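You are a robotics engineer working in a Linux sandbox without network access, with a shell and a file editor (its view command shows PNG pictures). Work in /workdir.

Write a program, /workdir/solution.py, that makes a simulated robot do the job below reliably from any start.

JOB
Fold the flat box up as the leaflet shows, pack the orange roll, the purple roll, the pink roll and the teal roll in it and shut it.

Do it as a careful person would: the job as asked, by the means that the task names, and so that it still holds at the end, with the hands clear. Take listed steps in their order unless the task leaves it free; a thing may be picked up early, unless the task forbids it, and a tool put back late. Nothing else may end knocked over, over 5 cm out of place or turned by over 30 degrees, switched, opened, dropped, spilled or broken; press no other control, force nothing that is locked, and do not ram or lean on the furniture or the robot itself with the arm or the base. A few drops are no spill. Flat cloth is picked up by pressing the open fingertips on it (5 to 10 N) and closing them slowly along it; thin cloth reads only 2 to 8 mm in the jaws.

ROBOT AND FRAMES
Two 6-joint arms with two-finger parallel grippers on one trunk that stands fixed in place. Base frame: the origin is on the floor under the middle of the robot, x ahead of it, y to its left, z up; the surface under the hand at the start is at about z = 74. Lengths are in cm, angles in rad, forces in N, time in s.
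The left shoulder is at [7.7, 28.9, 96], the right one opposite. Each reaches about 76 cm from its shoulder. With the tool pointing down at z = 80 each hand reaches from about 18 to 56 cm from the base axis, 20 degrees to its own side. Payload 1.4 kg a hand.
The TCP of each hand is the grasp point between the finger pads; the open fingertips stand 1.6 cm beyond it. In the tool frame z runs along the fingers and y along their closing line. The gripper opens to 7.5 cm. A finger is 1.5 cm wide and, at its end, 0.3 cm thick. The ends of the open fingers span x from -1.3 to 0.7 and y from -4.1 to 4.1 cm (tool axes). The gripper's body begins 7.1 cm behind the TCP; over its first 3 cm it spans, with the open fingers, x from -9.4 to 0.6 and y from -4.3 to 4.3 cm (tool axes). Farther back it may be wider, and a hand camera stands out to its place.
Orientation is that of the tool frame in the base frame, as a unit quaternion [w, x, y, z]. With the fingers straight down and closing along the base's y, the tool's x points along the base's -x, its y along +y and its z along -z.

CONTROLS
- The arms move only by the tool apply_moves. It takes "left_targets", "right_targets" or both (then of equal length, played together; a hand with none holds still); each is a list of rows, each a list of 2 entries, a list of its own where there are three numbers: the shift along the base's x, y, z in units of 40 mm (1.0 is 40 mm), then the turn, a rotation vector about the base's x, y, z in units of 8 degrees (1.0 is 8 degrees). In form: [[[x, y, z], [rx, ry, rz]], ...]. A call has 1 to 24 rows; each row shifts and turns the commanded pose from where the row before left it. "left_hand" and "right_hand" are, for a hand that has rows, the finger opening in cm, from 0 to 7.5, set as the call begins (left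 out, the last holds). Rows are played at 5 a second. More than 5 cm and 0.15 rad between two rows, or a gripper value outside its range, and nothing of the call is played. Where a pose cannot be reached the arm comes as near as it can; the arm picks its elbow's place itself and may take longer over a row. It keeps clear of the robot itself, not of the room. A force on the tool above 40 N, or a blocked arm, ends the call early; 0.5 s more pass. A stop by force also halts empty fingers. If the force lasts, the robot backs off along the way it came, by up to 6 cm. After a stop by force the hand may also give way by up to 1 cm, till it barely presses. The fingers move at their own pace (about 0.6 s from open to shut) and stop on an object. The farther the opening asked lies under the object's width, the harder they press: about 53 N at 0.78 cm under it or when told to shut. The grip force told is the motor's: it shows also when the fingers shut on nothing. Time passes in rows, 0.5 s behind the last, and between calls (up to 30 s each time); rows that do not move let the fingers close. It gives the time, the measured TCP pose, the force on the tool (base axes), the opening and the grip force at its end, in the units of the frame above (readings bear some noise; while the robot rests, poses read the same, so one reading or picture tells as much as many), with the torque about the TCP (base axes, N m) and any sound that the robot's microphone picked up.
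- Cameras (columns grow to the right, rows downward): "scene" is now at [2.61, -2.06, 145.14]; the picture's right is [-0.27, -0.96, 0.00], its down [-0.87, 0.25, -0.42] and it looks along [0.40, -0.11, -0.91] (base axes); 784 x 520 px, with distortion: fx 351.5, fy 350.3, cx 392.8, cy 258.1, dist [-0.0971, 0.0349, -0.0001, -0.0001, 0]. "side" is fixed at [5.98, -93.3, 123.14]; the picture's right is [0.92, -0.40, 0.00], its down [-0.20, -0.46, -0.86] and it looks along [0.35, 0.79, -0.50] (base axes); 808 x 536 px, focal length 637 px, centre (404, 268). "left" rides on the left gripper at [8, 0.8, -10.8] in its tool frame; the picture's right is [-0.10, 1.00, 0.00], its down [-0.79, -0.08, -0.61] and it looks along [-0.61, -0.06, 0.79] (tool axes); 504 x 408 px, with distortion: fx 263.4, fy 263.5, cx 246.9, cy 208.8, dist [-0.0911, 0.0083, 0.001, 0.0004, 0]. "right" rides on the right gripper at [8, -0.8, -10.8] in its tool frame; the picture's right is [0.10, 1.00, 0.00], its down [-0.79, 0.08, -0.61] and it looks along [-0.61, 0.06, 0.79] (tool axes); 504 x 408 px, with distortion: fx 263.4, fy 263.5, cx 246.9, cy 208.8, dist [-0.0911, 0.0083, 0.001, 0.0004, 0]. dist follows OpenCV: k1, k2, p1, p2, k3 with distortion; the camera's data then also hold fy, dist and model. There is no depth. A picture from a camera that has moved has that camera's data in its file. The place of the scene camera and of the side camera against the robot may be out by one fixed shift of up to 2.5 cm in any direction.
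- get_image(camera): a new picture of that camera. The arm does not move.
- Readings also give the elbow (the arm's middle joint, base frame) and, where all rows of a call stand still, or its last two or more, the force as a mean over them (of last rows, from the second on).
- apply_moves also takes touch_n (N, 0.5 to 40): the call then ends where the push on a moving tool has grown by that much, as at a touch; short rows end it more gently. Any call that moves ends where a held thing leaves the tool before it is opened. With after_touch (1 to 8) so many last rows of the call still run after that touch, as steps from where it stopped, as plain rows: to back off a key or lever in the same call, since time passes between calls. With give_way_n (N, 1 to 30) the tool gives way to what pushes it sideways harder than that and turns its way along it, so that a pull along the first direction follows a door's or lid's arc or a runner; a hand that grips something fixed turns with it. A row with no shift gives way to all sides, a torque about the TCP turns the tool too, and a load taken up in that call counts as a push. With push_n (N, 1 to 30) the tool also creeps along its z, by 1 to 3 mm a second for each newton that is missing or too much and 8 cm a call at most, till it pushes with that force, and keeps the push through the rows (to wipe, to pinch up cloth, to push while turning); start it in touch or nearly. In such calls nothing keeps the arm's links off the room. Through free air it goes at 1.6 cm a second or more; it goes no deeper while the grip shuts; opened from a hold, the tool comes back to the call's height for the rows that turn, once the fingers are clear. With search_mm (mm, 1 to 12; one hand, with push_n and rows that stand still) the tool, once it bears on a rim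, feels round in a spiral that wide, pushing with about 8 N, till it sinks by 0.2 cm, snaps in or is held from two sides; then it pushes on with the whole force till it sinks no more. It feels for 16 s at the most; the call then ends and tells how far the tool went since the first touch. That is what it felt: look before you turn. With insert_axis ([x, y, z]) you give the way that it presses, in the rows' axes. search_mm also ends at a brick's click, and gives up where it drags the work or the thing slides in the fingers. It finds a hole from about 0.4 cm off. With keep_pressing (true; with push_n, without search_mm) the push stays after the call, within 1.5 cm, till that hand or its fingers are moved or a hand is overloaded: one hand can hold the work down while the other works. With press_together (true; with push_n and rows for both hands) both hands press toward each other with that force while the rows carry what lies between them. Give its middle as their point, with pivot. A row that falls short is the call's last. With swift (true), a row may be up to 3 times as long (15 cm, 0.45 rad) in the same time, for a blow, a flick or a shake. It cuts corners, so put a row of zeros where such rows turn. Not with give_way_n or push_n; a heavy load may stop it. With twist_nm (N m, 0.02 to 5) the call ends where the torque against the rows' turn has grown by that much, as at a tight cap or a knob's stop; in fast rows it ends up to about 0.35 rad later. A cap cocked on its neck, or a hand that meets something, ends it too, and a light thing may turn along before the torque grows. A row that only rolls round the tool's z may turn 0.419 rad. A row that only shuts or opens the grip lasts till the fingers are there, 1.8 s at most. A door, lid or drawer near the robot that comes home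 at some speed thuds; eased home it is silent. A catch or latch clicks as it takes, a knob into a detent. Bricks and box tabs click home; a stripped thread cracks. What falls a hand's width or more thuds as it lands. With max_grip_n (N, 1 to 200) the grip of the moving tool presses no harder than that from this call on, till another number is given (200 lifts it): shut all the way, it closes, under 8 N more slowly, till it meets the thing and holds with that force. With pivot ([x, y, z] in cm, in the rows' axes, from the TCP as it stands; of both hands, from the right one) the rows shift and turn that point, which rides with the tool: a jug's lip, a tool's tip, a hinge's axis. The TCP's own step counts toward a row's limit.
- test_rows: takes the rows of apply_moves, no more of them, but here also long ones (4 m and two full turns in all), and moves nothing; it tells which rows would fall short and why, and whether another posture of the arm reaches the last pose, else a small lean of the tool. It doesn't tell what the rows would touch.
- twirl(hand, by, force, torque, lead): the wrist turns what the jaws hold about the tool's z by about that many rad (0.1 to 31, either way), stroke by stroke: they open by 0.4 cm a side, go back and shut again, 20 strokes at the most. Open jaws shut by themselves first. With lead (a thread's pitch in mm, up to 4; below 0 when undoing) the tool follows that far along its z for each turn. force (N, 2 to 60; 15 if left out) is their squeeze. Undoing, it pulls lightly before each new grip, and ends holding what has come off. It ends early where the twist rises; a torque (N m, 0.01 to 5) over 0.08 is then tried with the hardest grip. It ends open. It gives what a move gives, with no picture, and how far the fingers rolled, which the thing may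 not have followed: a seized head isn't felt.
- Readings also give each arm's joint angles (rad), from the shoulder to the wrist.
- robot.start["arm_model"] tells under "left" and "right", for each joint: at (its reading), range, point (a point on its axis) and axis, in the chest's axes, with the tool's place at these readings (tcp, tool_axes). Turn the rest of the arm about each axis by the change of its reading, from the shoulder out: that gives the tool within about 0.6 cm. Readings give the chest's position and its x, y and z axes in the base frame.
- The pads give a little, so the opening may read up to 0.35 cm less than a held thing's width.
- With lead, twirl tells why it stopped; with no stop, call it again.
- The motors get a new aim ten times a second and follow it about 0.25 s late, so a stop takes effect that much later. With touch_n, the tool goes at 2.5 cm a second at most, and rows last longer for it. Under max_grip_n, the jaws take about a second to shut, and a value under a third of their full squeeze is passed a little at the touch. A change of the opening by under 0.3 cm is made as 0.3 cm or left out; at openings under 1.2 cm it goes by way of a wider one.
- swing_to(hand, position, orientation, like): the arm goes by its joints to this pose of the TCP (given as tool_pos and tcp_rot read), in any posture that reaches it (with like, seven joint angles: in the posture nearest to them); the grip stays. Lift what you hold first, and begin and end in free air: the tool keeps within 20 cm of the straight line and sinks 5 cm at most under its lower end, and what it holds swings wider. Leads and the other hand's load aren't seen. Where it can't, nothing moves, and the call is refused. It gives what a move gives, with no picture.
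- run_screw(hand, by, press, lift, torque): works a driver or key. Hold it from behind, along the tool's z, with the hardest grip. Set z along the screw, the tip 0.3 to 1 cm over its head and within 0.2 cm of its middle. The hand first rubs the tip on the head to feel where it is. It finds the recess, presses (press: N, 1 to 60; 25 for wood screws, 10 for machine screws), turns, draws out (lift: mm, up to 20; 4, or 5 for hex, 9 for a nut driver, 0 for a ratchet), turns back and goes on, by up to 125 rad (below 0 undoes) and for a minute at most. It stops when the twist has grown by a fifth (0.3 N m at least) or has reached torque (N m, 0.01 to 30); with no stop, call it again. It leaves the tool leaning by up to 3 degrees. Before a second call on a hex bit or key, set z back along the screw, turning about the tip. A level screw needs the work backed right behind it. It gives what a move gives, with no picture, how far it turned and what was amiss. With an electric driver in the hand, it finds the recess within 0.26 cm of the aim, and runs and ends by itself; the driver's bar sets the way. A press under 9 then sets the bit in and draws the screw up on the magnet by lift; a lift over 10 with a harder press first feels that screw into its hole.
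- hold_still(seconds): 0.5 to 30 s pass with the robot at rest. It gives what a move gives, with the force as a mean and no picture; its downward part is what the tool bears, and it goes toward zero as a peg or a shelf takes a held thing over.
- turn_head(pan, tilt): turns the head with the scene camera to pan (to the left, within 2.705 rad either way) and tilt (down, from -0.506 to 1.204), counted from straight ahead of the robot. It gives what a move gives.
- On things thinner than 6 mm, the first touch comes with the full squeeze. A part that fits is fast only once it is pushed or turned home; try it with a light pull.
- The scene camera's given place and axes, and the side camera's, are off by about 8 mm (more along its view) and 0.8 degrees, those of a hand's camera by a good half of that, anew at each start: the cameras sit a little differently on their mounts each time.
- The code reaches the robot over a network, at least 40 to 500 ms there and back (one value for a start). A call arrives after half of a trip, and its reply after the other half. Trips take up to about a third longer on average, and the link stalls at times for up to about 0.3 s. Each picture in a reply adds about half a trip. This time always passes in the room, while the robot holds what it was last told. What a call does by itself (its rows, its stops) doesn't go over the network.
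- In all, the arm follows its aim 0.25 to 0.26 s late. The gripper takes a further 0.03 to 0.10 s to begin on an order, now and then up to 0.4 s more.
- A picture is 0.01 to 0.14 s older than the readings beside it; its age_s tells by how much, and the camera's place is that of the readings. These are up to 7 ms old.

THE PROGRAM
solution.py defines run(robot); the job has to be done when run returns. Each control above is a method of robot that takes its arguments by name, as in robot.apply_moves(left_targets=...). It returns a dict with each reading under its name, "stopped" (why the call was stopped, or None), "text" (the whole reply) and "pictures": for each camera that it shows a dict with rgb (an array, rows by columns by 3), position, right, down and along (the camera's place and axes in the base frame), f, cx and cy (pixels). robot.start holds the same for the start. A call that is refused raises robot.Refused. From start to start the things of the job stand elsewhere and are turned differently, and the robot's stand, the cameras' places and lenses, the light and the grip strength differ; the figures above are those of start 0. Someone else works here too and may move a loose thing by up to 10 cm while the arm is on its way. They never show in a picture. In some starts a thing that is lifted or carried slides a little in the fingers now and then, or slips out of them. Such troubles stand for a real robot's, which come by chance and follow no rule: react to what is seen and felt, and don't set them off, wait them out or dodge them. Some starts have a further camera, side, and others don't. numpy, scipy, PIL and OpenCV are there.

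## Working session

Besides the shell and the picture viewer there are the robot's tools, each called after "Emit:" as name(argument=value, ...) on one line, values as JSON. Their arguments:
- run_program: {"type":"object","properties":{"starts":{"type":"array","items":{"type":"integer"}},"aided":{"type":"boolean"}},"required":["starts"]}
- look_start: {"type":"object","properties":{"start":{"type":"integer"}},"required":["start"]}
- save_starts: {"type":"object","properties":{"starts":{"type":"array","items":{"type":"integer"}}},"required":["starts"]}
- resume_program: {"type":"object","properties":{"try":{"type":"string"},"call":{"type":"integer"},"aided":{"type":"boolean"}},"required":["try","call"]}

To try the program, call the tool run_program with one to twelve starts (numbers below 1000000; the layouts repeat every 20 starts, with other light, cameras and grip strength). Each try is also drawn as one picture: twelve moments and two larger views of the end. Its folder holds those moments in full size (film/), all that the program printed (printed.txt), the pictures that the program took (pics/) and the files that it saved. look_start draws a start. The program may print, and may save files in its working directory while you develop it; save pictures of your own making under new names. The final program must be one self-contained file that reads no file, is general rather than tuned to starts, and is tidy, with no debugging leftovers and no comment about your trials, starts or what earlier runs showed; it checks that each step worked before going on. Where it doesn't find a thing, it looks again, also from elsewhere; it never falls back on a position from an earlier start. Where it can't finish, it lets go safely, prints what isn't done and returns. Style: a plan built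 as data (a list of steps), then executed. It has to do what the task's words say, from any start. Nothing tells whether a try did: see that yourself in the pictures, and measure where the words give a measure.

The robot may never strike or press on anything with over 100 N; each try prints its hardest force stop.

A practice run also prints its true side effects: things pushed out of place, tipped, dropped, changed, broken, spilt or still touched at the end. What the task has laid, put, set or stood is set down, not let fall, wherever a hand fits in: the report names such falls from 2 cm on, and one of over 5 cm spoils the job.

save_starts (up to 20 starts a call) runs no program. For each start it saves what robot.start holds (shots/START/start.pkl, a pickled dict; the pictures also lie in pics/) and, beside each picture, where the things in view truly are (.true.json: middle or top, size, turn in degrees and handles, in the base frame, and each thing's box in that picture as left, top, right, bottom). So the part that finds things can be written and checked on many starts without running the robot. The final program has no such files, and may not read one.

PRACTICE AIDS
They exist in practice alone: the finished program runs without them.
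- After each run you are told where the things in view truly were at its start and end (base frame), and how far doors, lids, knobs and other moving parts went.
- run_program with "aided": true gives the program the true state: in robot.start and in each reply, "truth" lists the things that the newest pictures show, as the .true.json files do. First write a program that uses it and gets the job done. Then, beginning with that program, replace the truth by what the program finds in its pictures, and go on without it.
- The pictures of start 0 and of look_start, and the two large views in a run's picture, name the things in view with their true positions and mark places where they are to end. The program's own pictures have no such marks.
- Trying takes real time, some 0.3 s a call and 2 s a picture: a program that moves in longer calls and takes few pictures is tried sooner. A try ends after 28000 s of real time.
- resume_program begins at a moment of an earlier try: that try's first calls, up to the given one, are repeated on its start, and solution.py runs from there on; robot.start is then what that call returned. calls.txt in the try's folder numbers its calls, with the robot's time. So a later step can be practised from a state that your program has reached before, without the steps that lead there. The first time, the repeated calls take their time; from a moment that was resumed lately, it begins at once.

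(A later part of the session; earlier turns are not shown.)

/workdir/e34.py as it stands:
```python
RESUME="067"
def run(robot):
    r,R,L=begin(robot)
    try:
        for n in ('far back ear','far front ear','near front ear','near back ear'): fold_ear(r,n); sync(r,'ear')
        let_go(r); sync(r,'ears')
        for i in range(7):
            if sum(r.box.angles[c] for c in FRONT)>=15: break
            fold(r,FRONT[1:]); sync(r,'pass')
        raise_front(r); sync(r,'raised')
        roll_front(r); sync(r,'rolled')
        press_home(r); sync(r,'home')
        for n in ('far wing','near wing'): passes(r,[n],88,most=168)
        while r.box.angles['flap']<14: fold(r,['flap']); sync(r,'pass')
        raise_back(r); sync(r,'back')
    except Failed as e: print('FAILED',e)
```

```bash
cd /workdir; ls; wc -l src/*.py devbot.py common.py e34.py
```

```text
__pycache__
c.sh
cam.py
common.py
devbot.py
dv.py
e17.py
e18.py
e19.py
e20.py
e21.py
e22.py
e23.py
e24.py
e25.py
e26.py
e27.py
e28.py
e29.py
e30.py
e31.py
e32.py
e33.py
e33t.py
e34.py
f.sh
flatfit.py
l.sh
lk.py
mk.sh
mock.py
mont.py
old
p.sh
pics
runs
shots
solution.py
src
start0
t11.py
t12.py
t13.py
t14.py
t15.py
t16.py
v
  274 src/a_geom.py
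  196 src/b_vision.py
  346 src/c_robot.py
   36 src/d_fold.py
  278 src/e_roll.py
  118 src/f_twist.py
  153 src/g_front.py
  159 src/h_lid.py
   90 devbot.py
   41 common.py
   16 e34.py
 1707 total
```

```bash
cd /workdir; cat src/a_geom.py src/b_vision.py
```

```text
import copy

import cv2
import numpy as np
from scipy.spatial.transform import Rotation

# ---------------------------------------------------------------- geometry
# Lengths are in cm. Hinge angles and leans are in degrees, joint angles in radians.

TABLE = 74.0
X, Y, UP = np.eye(3)
HANDS = ("left", "right")


class Failed(Exception):
    """A step did not work."""


def vec(*values):
    return np.array(values, float)


def unit(v):
    return v / (np.linalg.norm(v, axis=-1, keepdims=True) + 1e-12)


def sin(degrees):
    return np.sin(np.radians(degrees))


def cos(degrees):
    return np.cos(np.radians(degrees))


def turn(axis, degrees):
    return cv2.Rodrigues(np.asarray(axis, float) * np.radians(degrees))[0]


def rotation_vector(R):
    return Rotation.from_matrix(R).as_rotvec()


def about(k, radians):
    """Rotations about base axis k, for an array of angles."""
    i, j = (k + 1) % 3, (k + 2) % 3
    R = np.zeros(np.shape(radians) + (3, 3))
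    R[..., k, k] = 1
    R[..., i, i] = R[..., j, j] = np.cos(radians)
    R[..., j, i] = np.sin(radians)
    R[..., i, j] = -R[..., j, i]
    return R


def between(a, b, t):
    """The pose a share t of the way from pose a to pose b."""
    return a[0] + (b[0] - a[0]) * t, cv2.Rodrigues(rotation_vector(b[1] @ a[1].T) * t)[0] @ a[1]


# ---------------------------------------------------------------- the arms' shape

SHOULDER, UPPER_ARM, FOREARM, WRIST = vec(2, 0, 0), vec(0, 0, 26.4), vec(24.5, 0, 6), vec(7.4, 0, 0)
WRIST_TO_TCP = vec(4.4, 0, 16.63)
TOOL_AT_ZERO = np.array([[0, 0, 1.0], [0, 1, 0], [-1, 0, 0]])
LOWEST = vec(-2.58, -1.536, -1.536, -1.536, -1.536, -2.059)
HIGHEST = vec(2.58, 2.059, 1.483, 1.536, 1.536, 2.059)
TIP = 1.8
WIDE = 7.4

# Balls (x, y, z, radius; tool axes) that cover a finger, counted from its pad, and the rest of the hand.
FINGER_BALLS = np.array([(x, y, z, r) for xs, y, z, r in (
    ((0,), .2, 1.0, .8), ((-.3, -1.6), .3, -.3, 1.0), ((-.4, -2.1, -3.5), .5, -2.0, 1.25),
    ((-.6, -3, -5.2), .9, -3.9, 1.5), ((-.7, -3.2, -5.7, -8), 1.2, -5.9, 1.7)) for x in xs])
HAND_BALLS = np.array([(x, y, -8.3, 2.4) for x in (-1.4, -4.4, -7.4) for y in (-2.4, 2.4)]
                      + [(-4.4, 0, z, 3.3) for z in (-10.5, -13.5, -16.5)]
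                      + [(1, 0, -12.3, 1.5), (3.5, 0, -12.3, 1.5), (6, 0, -12.3, 1.5), (8.6, 0, -12.1, 2.4)])
LINK_RADII = vec(4.2, 4.2, 4.2, 4.2, 4.2, 4.2, 4.2, 4.2, 4.6, 5.4, 4.4)
UPPER_BALLS = slice(2 * len(FINGER_BALLS), 2 * len(FINGER_BALLS) + 4)


class Linkage:
    """Kinematics of one arm. Joints are counted from the pose with the upper arm up and the hand ahead."""

    def __init__(self, base):
        self.base = base

    def frames(self, q):
        """Joint places, joint axes and the tool's pose."""
        yaw = about(2, q[..., 0])
        upper, fore, pitch = (yaw @ about(1, q[..., 1:n].sum(-1)) for n in (2, 3, 4))
        R = pitch @ about(2, q[..., 4]) @ about(0, q[..., 5]) @ TOOL_AT_ZERO
        shoulder = self.base + yaw @ SHOULDER
        elbow = shoulder + upper @ UPPER_ARM
        bend = elbow + fore @ FOREARM
        wrist = bend + pitch @ WRIST
        places = np.stack([self.base + 0 * wrist, shoulder, elbow, bend, wrist, wrist], -2)
        axes = np.stack([yaw[..., 2], yaw[..., 1], yaw[..., 1], yaw[..., 1], pitch[..., 2], R[..., 2]], -2)
        return places, axes, wrist + R @ WRIST_TO_TCP, R

    def pose(self, q):
        return self.frames(q)[2:]

    def jacobian(self, q, point=None):
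        places, axes, p, _ = self.frames(q)
        return np.vstack([np.cross(axes, (p if point is None else point) - places).T, axes.T])

    def joints(self, p, R):
        """The joints for a pose; NaN beyond the arm's length."""
        w = p - R @ WRIST_TO_TCP - self.base
        yaw = np.arctan2(w[..., 1], w[..., 0])
        M = about(2, -yaw) @ R @ TOOL_AT_ZERO.T
        pitch = np.arctan2(-M[..., 2, 0], M[..., 0, 0])
        out = np.hypot(w[..., 0], w[..., 1]) - SHOULDER[0] - WRIST[0] * np.cos(pitch)
        up = w[..., 2] + WRIST[0] * np.sin(pitch)
        a, b = UPPER_ARM[2], np.linalg.norm(FOREARM)
        c = (out ** 2 + up ** 2 - a * a - b * b) / (2 * a * b)
        bend = np.arccos(np.where(np.abs(c) < 1, c, np.nan))
        shoulder = np.arctan2(out, up) - np.arctan2(b * np.sin(bend), a + b * np.cos(bend))
        elbow = bend - np.arctan2(FOREARM[0], FOREARM[2])
        return np.stack([yaw, shoulder, elbow, pitch - shoulder - elbow,
                         np.arcsin(np.clip(M[..., 1, 0], -1, 1)), np.arctan2(-M[..., 1, 2], M[..., 1, 1])], -1)

    def balls(self, q, opening):
        """Centres and radii of balls that cover the arm: the fingers first, the camera last."""
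        places, axes, p, R = self.frames(q)
        shoulder, elbow, bend, wrist = (places[..., k, :] for k in (1, 2, 3, 4))
        crook = elbow + about(2, q[..., 0]) @ about(1, q[..., 1] + q[..., 2]) @ vec(3, 0, 5.5)
        links = [shoulder + (elbow - shoulder) * t for t in (0, .25, .5, .75, 1)]
        links += [crook + (bend - crook) * t for t in (0, .25, .5, .75, 1)] + [wrist + 6.8 * axes[..., 4, :]]
        finger = FINGER_BALLS + [0, opening / 2, 0, 0]
        hand = np.vstack([finger, finger * [1, -1, 1, 1], HAND_BALLS])
        on_hand = p[..., None, :] + hand[:, :3] @ np.swapaxes(R, -1, -2)
        n = 2 * len(finger)
        centres = np.concatenate([on_hand[..., :n, :], np.stack(links, -2), on_hand[..., n:, :]], -2)
        return centres, np.r_[hand[:n, 3], LINK_RADII, hand[n:, 3]]


# ---------------------------------------------------------------- the box's shape
# Box axes: the origin is in the middle of the base, on the table; y points to the front wall,
# x to the side that is called far.

HALF = 0.15


def mirrored(outline):
    return [(-x, y) for x, y in outline[::-1]]


SIDE = [(8.15, -8.3), (12.07, -8.3), (12.07, 8.3), (8.15, 8.3)]
FRONT_EAR = [(8.38, 8.3), (11.9, 8.3), (11.9, 11.45), (10.95, 13.3), (8.38, 13.3)]
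BACK_EAR = [(8.38, -12.9), (10.95, -12.9), (11.9, -11.1), (11.9, -8.3), (8.38, -8.3)]
WING = [(7.7, -28.25), (10.8, -27.05), (10.8, -16.5), (10.3, -15.4), (9.4, -14.3), (8.5, -13.6), (7.7, -13.25)]
SLOTS = [[(x, 7.85), (x + 3.6, 7.85), (x + 3.6, 8.2), (x, 8.2)] for x in (-6.3, 2.7)]

# Each panel on the flat blank: its parent, the middle of its crease, the way it points from there,
# its outline (counter-clockwise) and which sides of that outline are cut edges.
PANELS = {
    "base": (None, None, None, [(-8.15, -8.66), (8.15, -8.66), (8.15, 8.67), (-8.15, 8.67)], ()),
    "far side": ("base", (8.15, 0), X, SIDE, (1,)),
    "near side": ("base", (-8.15, 0), -X, mirrored(SIDE), (1,)),
    "far front ear": ("far side", (10.15, 8.3), Y, FRONT_EAR, (1, 2, 3, 4)),
    "near front ear": ("near side", (-10.15, 8.3), Y, mirrored(FRONT_EAR), (0, 1, 2, 4)),
    "far back ear": ("far side", (10.15, -8.3), -Y, BACK_EAR, (0, 1, 2, 4)),
    "near back ear": ("near side", (-10.15, -8.3), -Y, mirrored(BACK_EAR), (1, 2, 3, 4)),
    "front wall": ("base", (0, 8.67), Y, [(-8.2, 8.67), (8.2, 8.67), (8.2, 12.56), (-8.2, 12.56)], (1, 3)),
    "wall top": ("front wall", (0, 12.56), Y, [(-7.85, 12.56), (7.85, 12.56), (7.85, 13.24), (-7.85, 13.24)], (1, 3)),
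    "inner wall": ("wall top", (0, 13.24), Y, [(-7.85, 13.24), (7.85, 13.24), (7.55, 16.95), (-7.55, 16.95)], (1, 2, 3)),
    "back wall": ("base", (0, -8.66), -Y, [(-8.15, -12.58), (8.15, -12.58), (8.15, -8.66), (-8.15, -8.66)], (1, 3)),
    "lid": ("back wall", (0, -12.58), -Y, [(-7.7, -28.85), (7.7, -28.85), (7.7, -12.58), (-7.7, -12.58)], ()),
    "far wing": ("lid", (7.7, -21.5), X, WING, (0, 1, 2, 3, 4, 5)),
    "near wing": ("lid", (-7.7, -21.5), -X, mirrored(WING), (0, 1, 2, 3, 4, 5)),
    "flap": ("lid", (0, -28.85), -Y, [(-6.05, -31.95), (6.05, -31.95), (7.2, -28.85), (-7.2, -28.85)], (0, 1, 3)),
}
NAMES = list(PANELS)


def family(name):
    """A panel and all that hang on it."""
    return [name] + [n for child in NAMES if PANELS[child][0] == name for n in family(child)]


def panel_planes():
    """Each panel as the planes (normal, offset) round it, its two faces first, and which of them are cut."""
    planes, cut = np.zeros((len(NAMES), 9, 4)), np.zeros((len(NAMES), 9), bool)
    planes[:] = (0, 0, 1, HALF)
    planes[:, 1] = (0, 0, -1, HALF)
    for k, name in enumerate(NAMES):
        outline = np.array(PANELS[name][3])
        along = unit(np.roll(outline, -1, 0) - outline)
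        normal = np.c_[along[:, 1], -along[:, 0]]
        planes[k, 2:2 + len(outline)] = np.c_[normal, np.zeros(len(outline)), (normal * outline).sum(1)]
        cut[k, [2 + i for i in PANELS[name][4]]] = True
    return planes, cut


def edge_points(step=0.4):
    """Points on both rims of all edges but the tabs', with their tangents and their panels' numbers."""
    edges = [(k, PANELS[n][3], i) for k, n in enumerate(NAMES) for i in range(len(PANELS[n][3]))]
    edges += [(0, slot[::-1], i) for slot in SLOTS for i in (0, 2)]
    points, tangents, owners = [], [], []
    for k, outline, i in edges:
        a, b = vec(*outline[i], 0), vec(*outline[(i + 1) % len(outline)], 0)
        length = np.linalg.norm(b - a)
        count = max(1, int((length - .4) / step))
        for t in (np.arange(count) + .5) / count * (length - .4) + .2:
            point = a + unit(b - a) * t
            for z in () if point[1] > 16.9 and 2.6 < abs(point[0]) < 6.4 else (HALF, -HALF):
                points.append(point + UP * z)
                tangents.append(unit(b - a))
                owners.append(k)
    return np.array(points), np.array(tangents), np.array(owners)


PLANES, CUT = panel_planes()
EDGE_POINTS, EDGE_TANGENTS, EDGE_OWNERS = edge_points()


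class Box:
    """Where the box lies (x, y, heading) and how far each crease is folded."""

    def __init__(self, place, angles=None):
        self.place = np.array(place, float)
        self.angles = dict(angles or {name: 0.0 for name in NAMES[1:]})
        self.R = turn(UP, self.place[2])
        self.origin = vec(*self.place[:2], TABLE)
        frames = {"base": (self.R, self.origin + UP * HALF)}
        for name in NAMES[1:]:
            parent, crease, way = PANELS[name][:3]
            R, shift = frames[parent]
            Q, crease = turn(np.cross(way, UP), self.angles[name]), vec(*crease, 0)
            frames[name] = R @ Q, shift + R @ (crease - Q @ crease)
        self.turns, self.shifts = (np.array([frames[n][i] for n in NAMES]) for i in (0, 1))

    def folded(self, changes):
        return Box(self.place, {**self.angles, **changes})

    def at(self, point):
        """A point in box axes, in the base frame."""
        return self.origin + np.asarray(point, float) @ self.R.T

    def on(self, name, point):
        """A point of a panel, given as on the flat blank, in the base frame."""
        k = NAMES.index(name)
        return self.shifts[k] + np.asarray(point, float) @ self.turns[k].T

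    def crease(self, name):
        """The middle and the axis of a panel's crease."""
        _, middle, way = PANELS[name][:3]
        return self.on(name, vec(*middle, 0)), self.turns[NAMES.index(name)] @ np.cross(way, UP)

    def planes(self):
        normals = PLANES[..., :3] @ self.turns.transpose(0, 2, 1)
        return normals, PLANES[..., 3] + (normals * self.shifts[:, None]).sum(-1)

    def distances(self, points):
        """About how far points are from each panel."""
        normals, offsets = self.planes()
        out = (points @ normals.reshape(-1, 3).T).reshape(points.shape[:-1] + offsets.shape) - offsets
        return np.hypot(np.maximum(out[..., :2].max(-1), 0), np.maximum(out[..., 2:].max(-1), 0))

    def cast(self, eye, rays):
        """What rays meet (0 nothing, 1 a cut edge, 2 a face of the card) and how far away."""
        normals, offsets = self.planes()
        slope = (rays @ normals.reshape(-1, 3).T).reshape((-1,) + offsets.shape) + 1e-12
        t = (offsets - normals @ eye) / slope
        entry = np.where(slope < 0, t, -np.inf)
        depth = entry.max(-1)
        depth[(depth > np.where(slope > 0, t, np.inf).min(-1)) | (depth < 0)] = np.inf
        rows, first = np.arange(len(rays)), depth.argmin(1)
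        depth, plane = depth[rows, first], entry[rows, first].argmax(1)
        kind = np.where(np.isinf(depth), 0, np.where(CUT[first, plane], 1, 2))
        spot = (eye + rays * np.where(kind > 0, depth, 0)[:, None] - self.origin) @ self.R
        for slot in SLOTS:
            kind[(first == 0) & ((spot[:, :2] > slot[0]) & (spot[:, :2] < slot[2])).all(1)] = 1
        return kind, depth


# ---------------------------------------------------------------- pictures

def sample(image, pixels):
    """The image's values at pixels, which have two leading axes."""
    pixels = np.asarray(pixels, np.float32)
    return cv2.remap(image, pixels[..., 0], pixels[..., 1], cv2.INTER_LINEAR, borderMode=cv2.BORDER_REPLICATE)


class View:
    """A picture with its camera. Balls stand for the arms in it."""

    def __init__(self, picture):
        self.rgb = np.asarray(picture["rgb"])
        self.eye = np.array(picture["position"], float)
        self.R = Rotation.from_matrix(np.array([picture[k] for k in ("right", "down", "along")]).T).as_matrix()
        self.focal = vec(picture["f"], picture.get("fy", picture["f"]))
        self.centre = vec(picture["cx"], picture["cy"])
        self.lens = np.array(picture.get("dist", [0] * 5), float)
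        self.size = np.array(self.rgb.shape[1::-1])
        self.balls = np.zeros((0, 3)), np.zeros(0)
        smooth = cv2.GaussianBlur(self.rgb.astype(np.float32), (0, 0), .7)
        self.brown, self.light = smooth[..., 0] - smooth[..., 2], smooth.mean(-1)

    def shift(self, change):
        self.eye = self.eye + change[:3]
        self.R = cv2.Rodrigues(np.array(change[3:6]))[0] @ self.R

    def project(self, points):
        q = (points - self.eye) @ self.R
        u = q[..., :2] / np.maximum(q[..., 2:], 1e-3)
        u = u * np.minimum(1, 1.7 / (np.linalg.norm(u, axis=-1, keepdims=True) + 1e-9))
        r = (u * u).sum(-1, keepdims=True)
        k1, k2, p1, p2, k3 = self.lens
        tilt = vec(p2, p1)
        return (u * (1 + r * (k1 + r * (k2 + r * k3)) + 2 * (u @ tilt)[..., None]) + r * tilt) * self.focal + self.centre

    def on_plane(self, pixels, z):
        K = np.array([[self.focal[0], 0, self.centre[0]], [0, self.focal[1], self.centre[1]], [0, 0, 1]])
        u = cv2.undistortPointsIter(np.array(pixels, float).reshape(-1, 1, 2), K, self.lens, None, None, (3, 30, 1e-7))
        rays = np.c_[u[:, 0], np.ones(len(u))] @ self.R.T
        return self.eye + rays * ((z - self.eye[2]) / rays[:, 2:])

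    def sees(self, points, border=5):
        """Whether points are in the picture and not behind an arm."""
        pixels = self.project(points)
        rays, centres = unit(points - self.eye), self.balls[0] - self.eye
        along = rays @ centres.T
        hidden = ((centres ** 2).sum(1) - along ** 2 < self.balls[1] ** 2) & (along > 0)
        hidden &= along - self.balls[1] < np.linalg.norm(points - self.eye, axis=1)[:, None]
        return (pixels > border).all(1) & (pixels < self.size - border - 1).all(1) & ~hidden.any(1)


# The outline of a finger as its camera sees it: x, distance beyond the pad, z (tool axes).
FINGER_BACK = np.array([(.55, .07, 1.56), (.55, .28, 1.56), (.55, .75, -1.1), (.55, 2.34, -4.9)])
FINGER_PAD = np.array([(.3, .07, 1.8), (-.7, .07, 1.73), (-1.4, .07, 1.07), (-4.2, .07, -3.07)])


def mount_shift(view, pose, opening):
    """How far a hand camera sits off its told place (tool axes), found from the fingers' outline."""
    points, tangents = [], []
    for side in (-1, 1):
        for line, way in ((FINGER_BACK, 1), (FINGER_PAD, -1)):
            line = (line + [0, opening / 2, 0]) * [1, side, 1]
            for a, b in zip(line, line[1:]):
                count = int(np.clip(np.linalg.norm(b - a) * 6, 2, 14))
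                points += [a + (b - a) * (i + .5) / count for i in range(count)]
                tangents += [unit(b - a) * way * side] * count
    p, R = pose
    points, tangents = np.array(points) @ R.T + p, np.array(tangents) @ R.T
    normals = unit(view.project(points + .05 * tangents) - view.project(points))[:, ::-1] * [1, -1]
    light = np.log(view.light + 40)
    best = np.zeros(3)
    for step, count, width in ((.17, 10, 3), (.05, 4, 1.5), (.02, 3, 1.2)):
        shifts = best + np.stack(np.meshgrid(*[np.arange(-count, count + 1) * step] * 3), -1).reshape(-1, 3)
        pixels = view.project(points - (shifts @ R.T)[:, None])
        rise = sample(light, pixels + normals * width) - sample(light, pixels - normals * width)
        best = shifts[np.clip(rise, -.2, .4).mean(1).argmax()]
    steps = np.arange(-3, 3.1, .25)
    for _ in range(2):
        pixels = view.project(points - R @ best)
        rise = np.maximum(np.diff(sample(view.light, pixels[:, None] + normals[:, None] * steps[:, None])), 1e-3) ** 2
        offsets = (rise * (steps[1:] - .125)).sum(1) / rise.sum(1)
        J = ((view.project(points - R @ best - .01 * R.T[:, None]) - pixels) * normals).sum(-1).T / .01
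        weight = 1 / (1 + (offsets / .7) ** 2)
        best = best + np.linalg.solve((J.T * weight) @ J, (J.T * weight) @ offsets)
    return best


def card_edges(view, box, names=NAMES):
    """Points where the card's brown should end in the picture, the pixel ways out of it, and their panels."""
    pick = np.isin(EDGE_OWNERS, [NAMES.index(n) for n in names])
    owners = EDGE_OWNERS[pick]
    points = np.einsum("nij,nj->ni", box.turns[owners], EDGE_POINTS[pick]) + box.shifts[owners]
    tangents = np.einsum("nij,nj->ni", box.turns[owners], EDGE_TANGENTS[pick])
    seen = view.sees(points)
    points, tangents, owners = points[seen], tangents[seen], owners[seen]
    depth = np.linalg.norm(points - view.eye, axis=1)
    across = unit(np.cross(tangents, points - view.eye)) * (depth / view.focal[0])[:, None]
    kinds, depths = box.cast(view.eye, unit(np.concatenate([points + k * across for k in (-1.6, -.3, .3, 1.6)]) - view.eye))
    face, depths = (kinds == 2).reshape(4, -1), depths.reshape(4, -1)
    good = (face[0] == face[1]) & (face[2] == face[3]) & (face[1] != face[2]) & (depths[1:3].min(0) > depth - .5)
    across *= np.where(face[0], 1, -1)[:, None]
    along = unit(view.project(points + .05 * tangents) - view.project(points))
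    normals = along[:, ::-1] * [1, -1]
    normals *= np.sign(((view.project(points + across) - view.project(points)) * normals).sum(1))[:, None]
    return points[good], normals[good], owners[good]


def brown_drop(view, pixels, normals, width=1.5):
    """How sharply the brown ends at pixels; about 0.3 at a clear edge."""
    inside, outside = pixels - normals * width, pixels + normals * width
    return (sample(view.brown, inside) - sample(view.brown, outside)) / (sample(view.light, inside) + 15)


def edge_offsets(view, points, normals, reach):
    """How many pixels from each point the brown really ends, and whether it does."""
    steps = np.arange(-reach, reach + .1, .5)
    pixels = view.project(points)[:, None] + normals[:, None] * steps[:, None]
    drop = brown_drop(view, pixels, normals[:, None])
    best = (np.minimum(drop, .25) + .2 * drop - .08 * (steps / reach) ** 2).argmax(1)
    weight = np.exp(-.5 * ((steps - steps[best, None]) / 1.2) ** 2) * np.maximum(drop, 1e-3) ** 3
    return (weight * steps).sum(1) / weight.sum(1), drop[np.arange(len(best)), best] > .07


def edge_score(view, box, names, slack=1.5):
    """Evidence for these panels' being as the box has them: edges found count for it, missing ones against."""
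    points, normals, _ = card_edges(view, box, names)
    if not len(points):
        return 0.0
    pixels = view.project(points)[:, None] + normals[:, None] * vec(-slack, 0, slack)[:, None]
    drop = (brown_drop(view, pixels, normals[:, None]) * [.8, 1, .8]).max(1)
    return float((np.clip(drop, 0, .2) / .2 - .3).sum())


class Fit:
    """A camera's pose against the box, and some creases, fitted to the card's edges.

    prior is the covariance of the camera's shift and turn; creases gives each free crease's spread.
    """

    def __init__(self, view, box, prior, creases, reaches, start=np.zeros(6), names=NAMES):
        self.view = view = copy.copy(view)
        view.shift(start)
        known = np.diag(np.r_[np.zeros(6), [1 / spread ** 2 for spread in creases.values()]])
        known[:6, :6] = np.linalg.inv(prior)
        total, information, self.agree, self.count = np.r_[start, np.zeros(len(creases))], known, 0, 0
        for reach in reaches:
            points, normals, owners = card_edges(view, box, names)
            if len(points) < 8:
                break
            offsets, found = edge_offsets(view, points, normals, reach)
            motions = [-axis + 0 * points for axis in np.eye(3)] + [-np.cross(axis, points - view.eye) for axis in np.eye(3)]
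            for name in creases:
                middle, axis = box.crease(name)
                moved = np.isin(owners, [NAMES.index(n) for n in family(name)])
                motions.append(np.cross(axis, points - middle) * moved[:, None] * np.radians(1))
            J = ((view.project(points + 1e-4 * np.array(motions)) - view.project(points)) * normals).sum(-1).T / 1e-4
            change = np.zeros(len(total))
            for scale in np.geomspace(reach, max(.7, reach / 6), 6):
                weight = found / (1 + ((offsets - J @ change) / scale) ** 2) ** 2 / (2.5 * scale) ** 2
                information = (J.T * weight) @ J + known
                change = np.linalg.solve(information, (J.T * weight) @ offsets - known @ total)
            total += change
            view.shift(change)
            box = box.folded({n: box.angles[n] + d for n, d in zip(creases, change[6:])})
            self.agree, self.count = int((found & (np.abs(offsets - J @ change) < 1.5)).sum()), len(points)
        self.box, self.change, spread = box, total[:6], np.linalg.inv(information)
        self.spread, self.spreads = spread[:6, :6], dict(zip(creases, np.sqrt(np.diag(spread)[6:])))
        self.score = edge_score(view, box, NAMES, 1) - self.change @ known[:6, :6] @ self.change

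    @property
    def good(self):
        return self.agree >= max(30, .5 * self.count)


def best_fit(view, box, prior, loose, ranges):
    """The best of several fits. loose gives the spread of creases that are about known, ranges the span of the rest."""
    pixels = view.focal[0] * np.sqrt(np.trace(prior[:3, :3]) / np.sum((view.eye - box.origin) ** 2) + np.trace(prior[3:, 3:]))
    reaches = [r for r in (40, 30, 20, 14, 9) if r < 2 * pixels] + [6, 4, 3]
    unsure = {n for name in ranges for n in family(name)}
    starts = [np.zeros(6)]
    if pixels > 12:
        starts += list(np.random.default_rng(0).multivariate_normal(np.zeros(6), prior, 5 if pixels < 35 else 14))
    sure = [n for n in NAMES if n not in unsure]
    fits = [Fit(view, box, prior, loose, reaches, start, names) for start in starts for names in ([sure, NAMES] if ranges else [sure])]
    best = max(fits, key=lambda fit: fit.score)
    free = {**loose, **{name: 8.0 for name in ranges}}
    for name in list(ranges) * min(2, len(ranges)):
        seed, angles = best, np.arange(ranges[name][0], ranges[name][1] + 1, 2.0)
        scores = np.array([edge_score(seed.view, seed.box.folded({name: a}), family(name)) for a in angles])
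        peaks = [i for i in np.argsort(-scores) if scores[i] >= scores[max(0, i - 3):i + 4].max()]
        fits = [Fit(view, seed.box.folded({name: angles[i]}), prior, free, (6, 4, 3), seed.change) for i in peaks[:4]]
        best = max(fits, key=lambda fit: fit.score)
    return best
```

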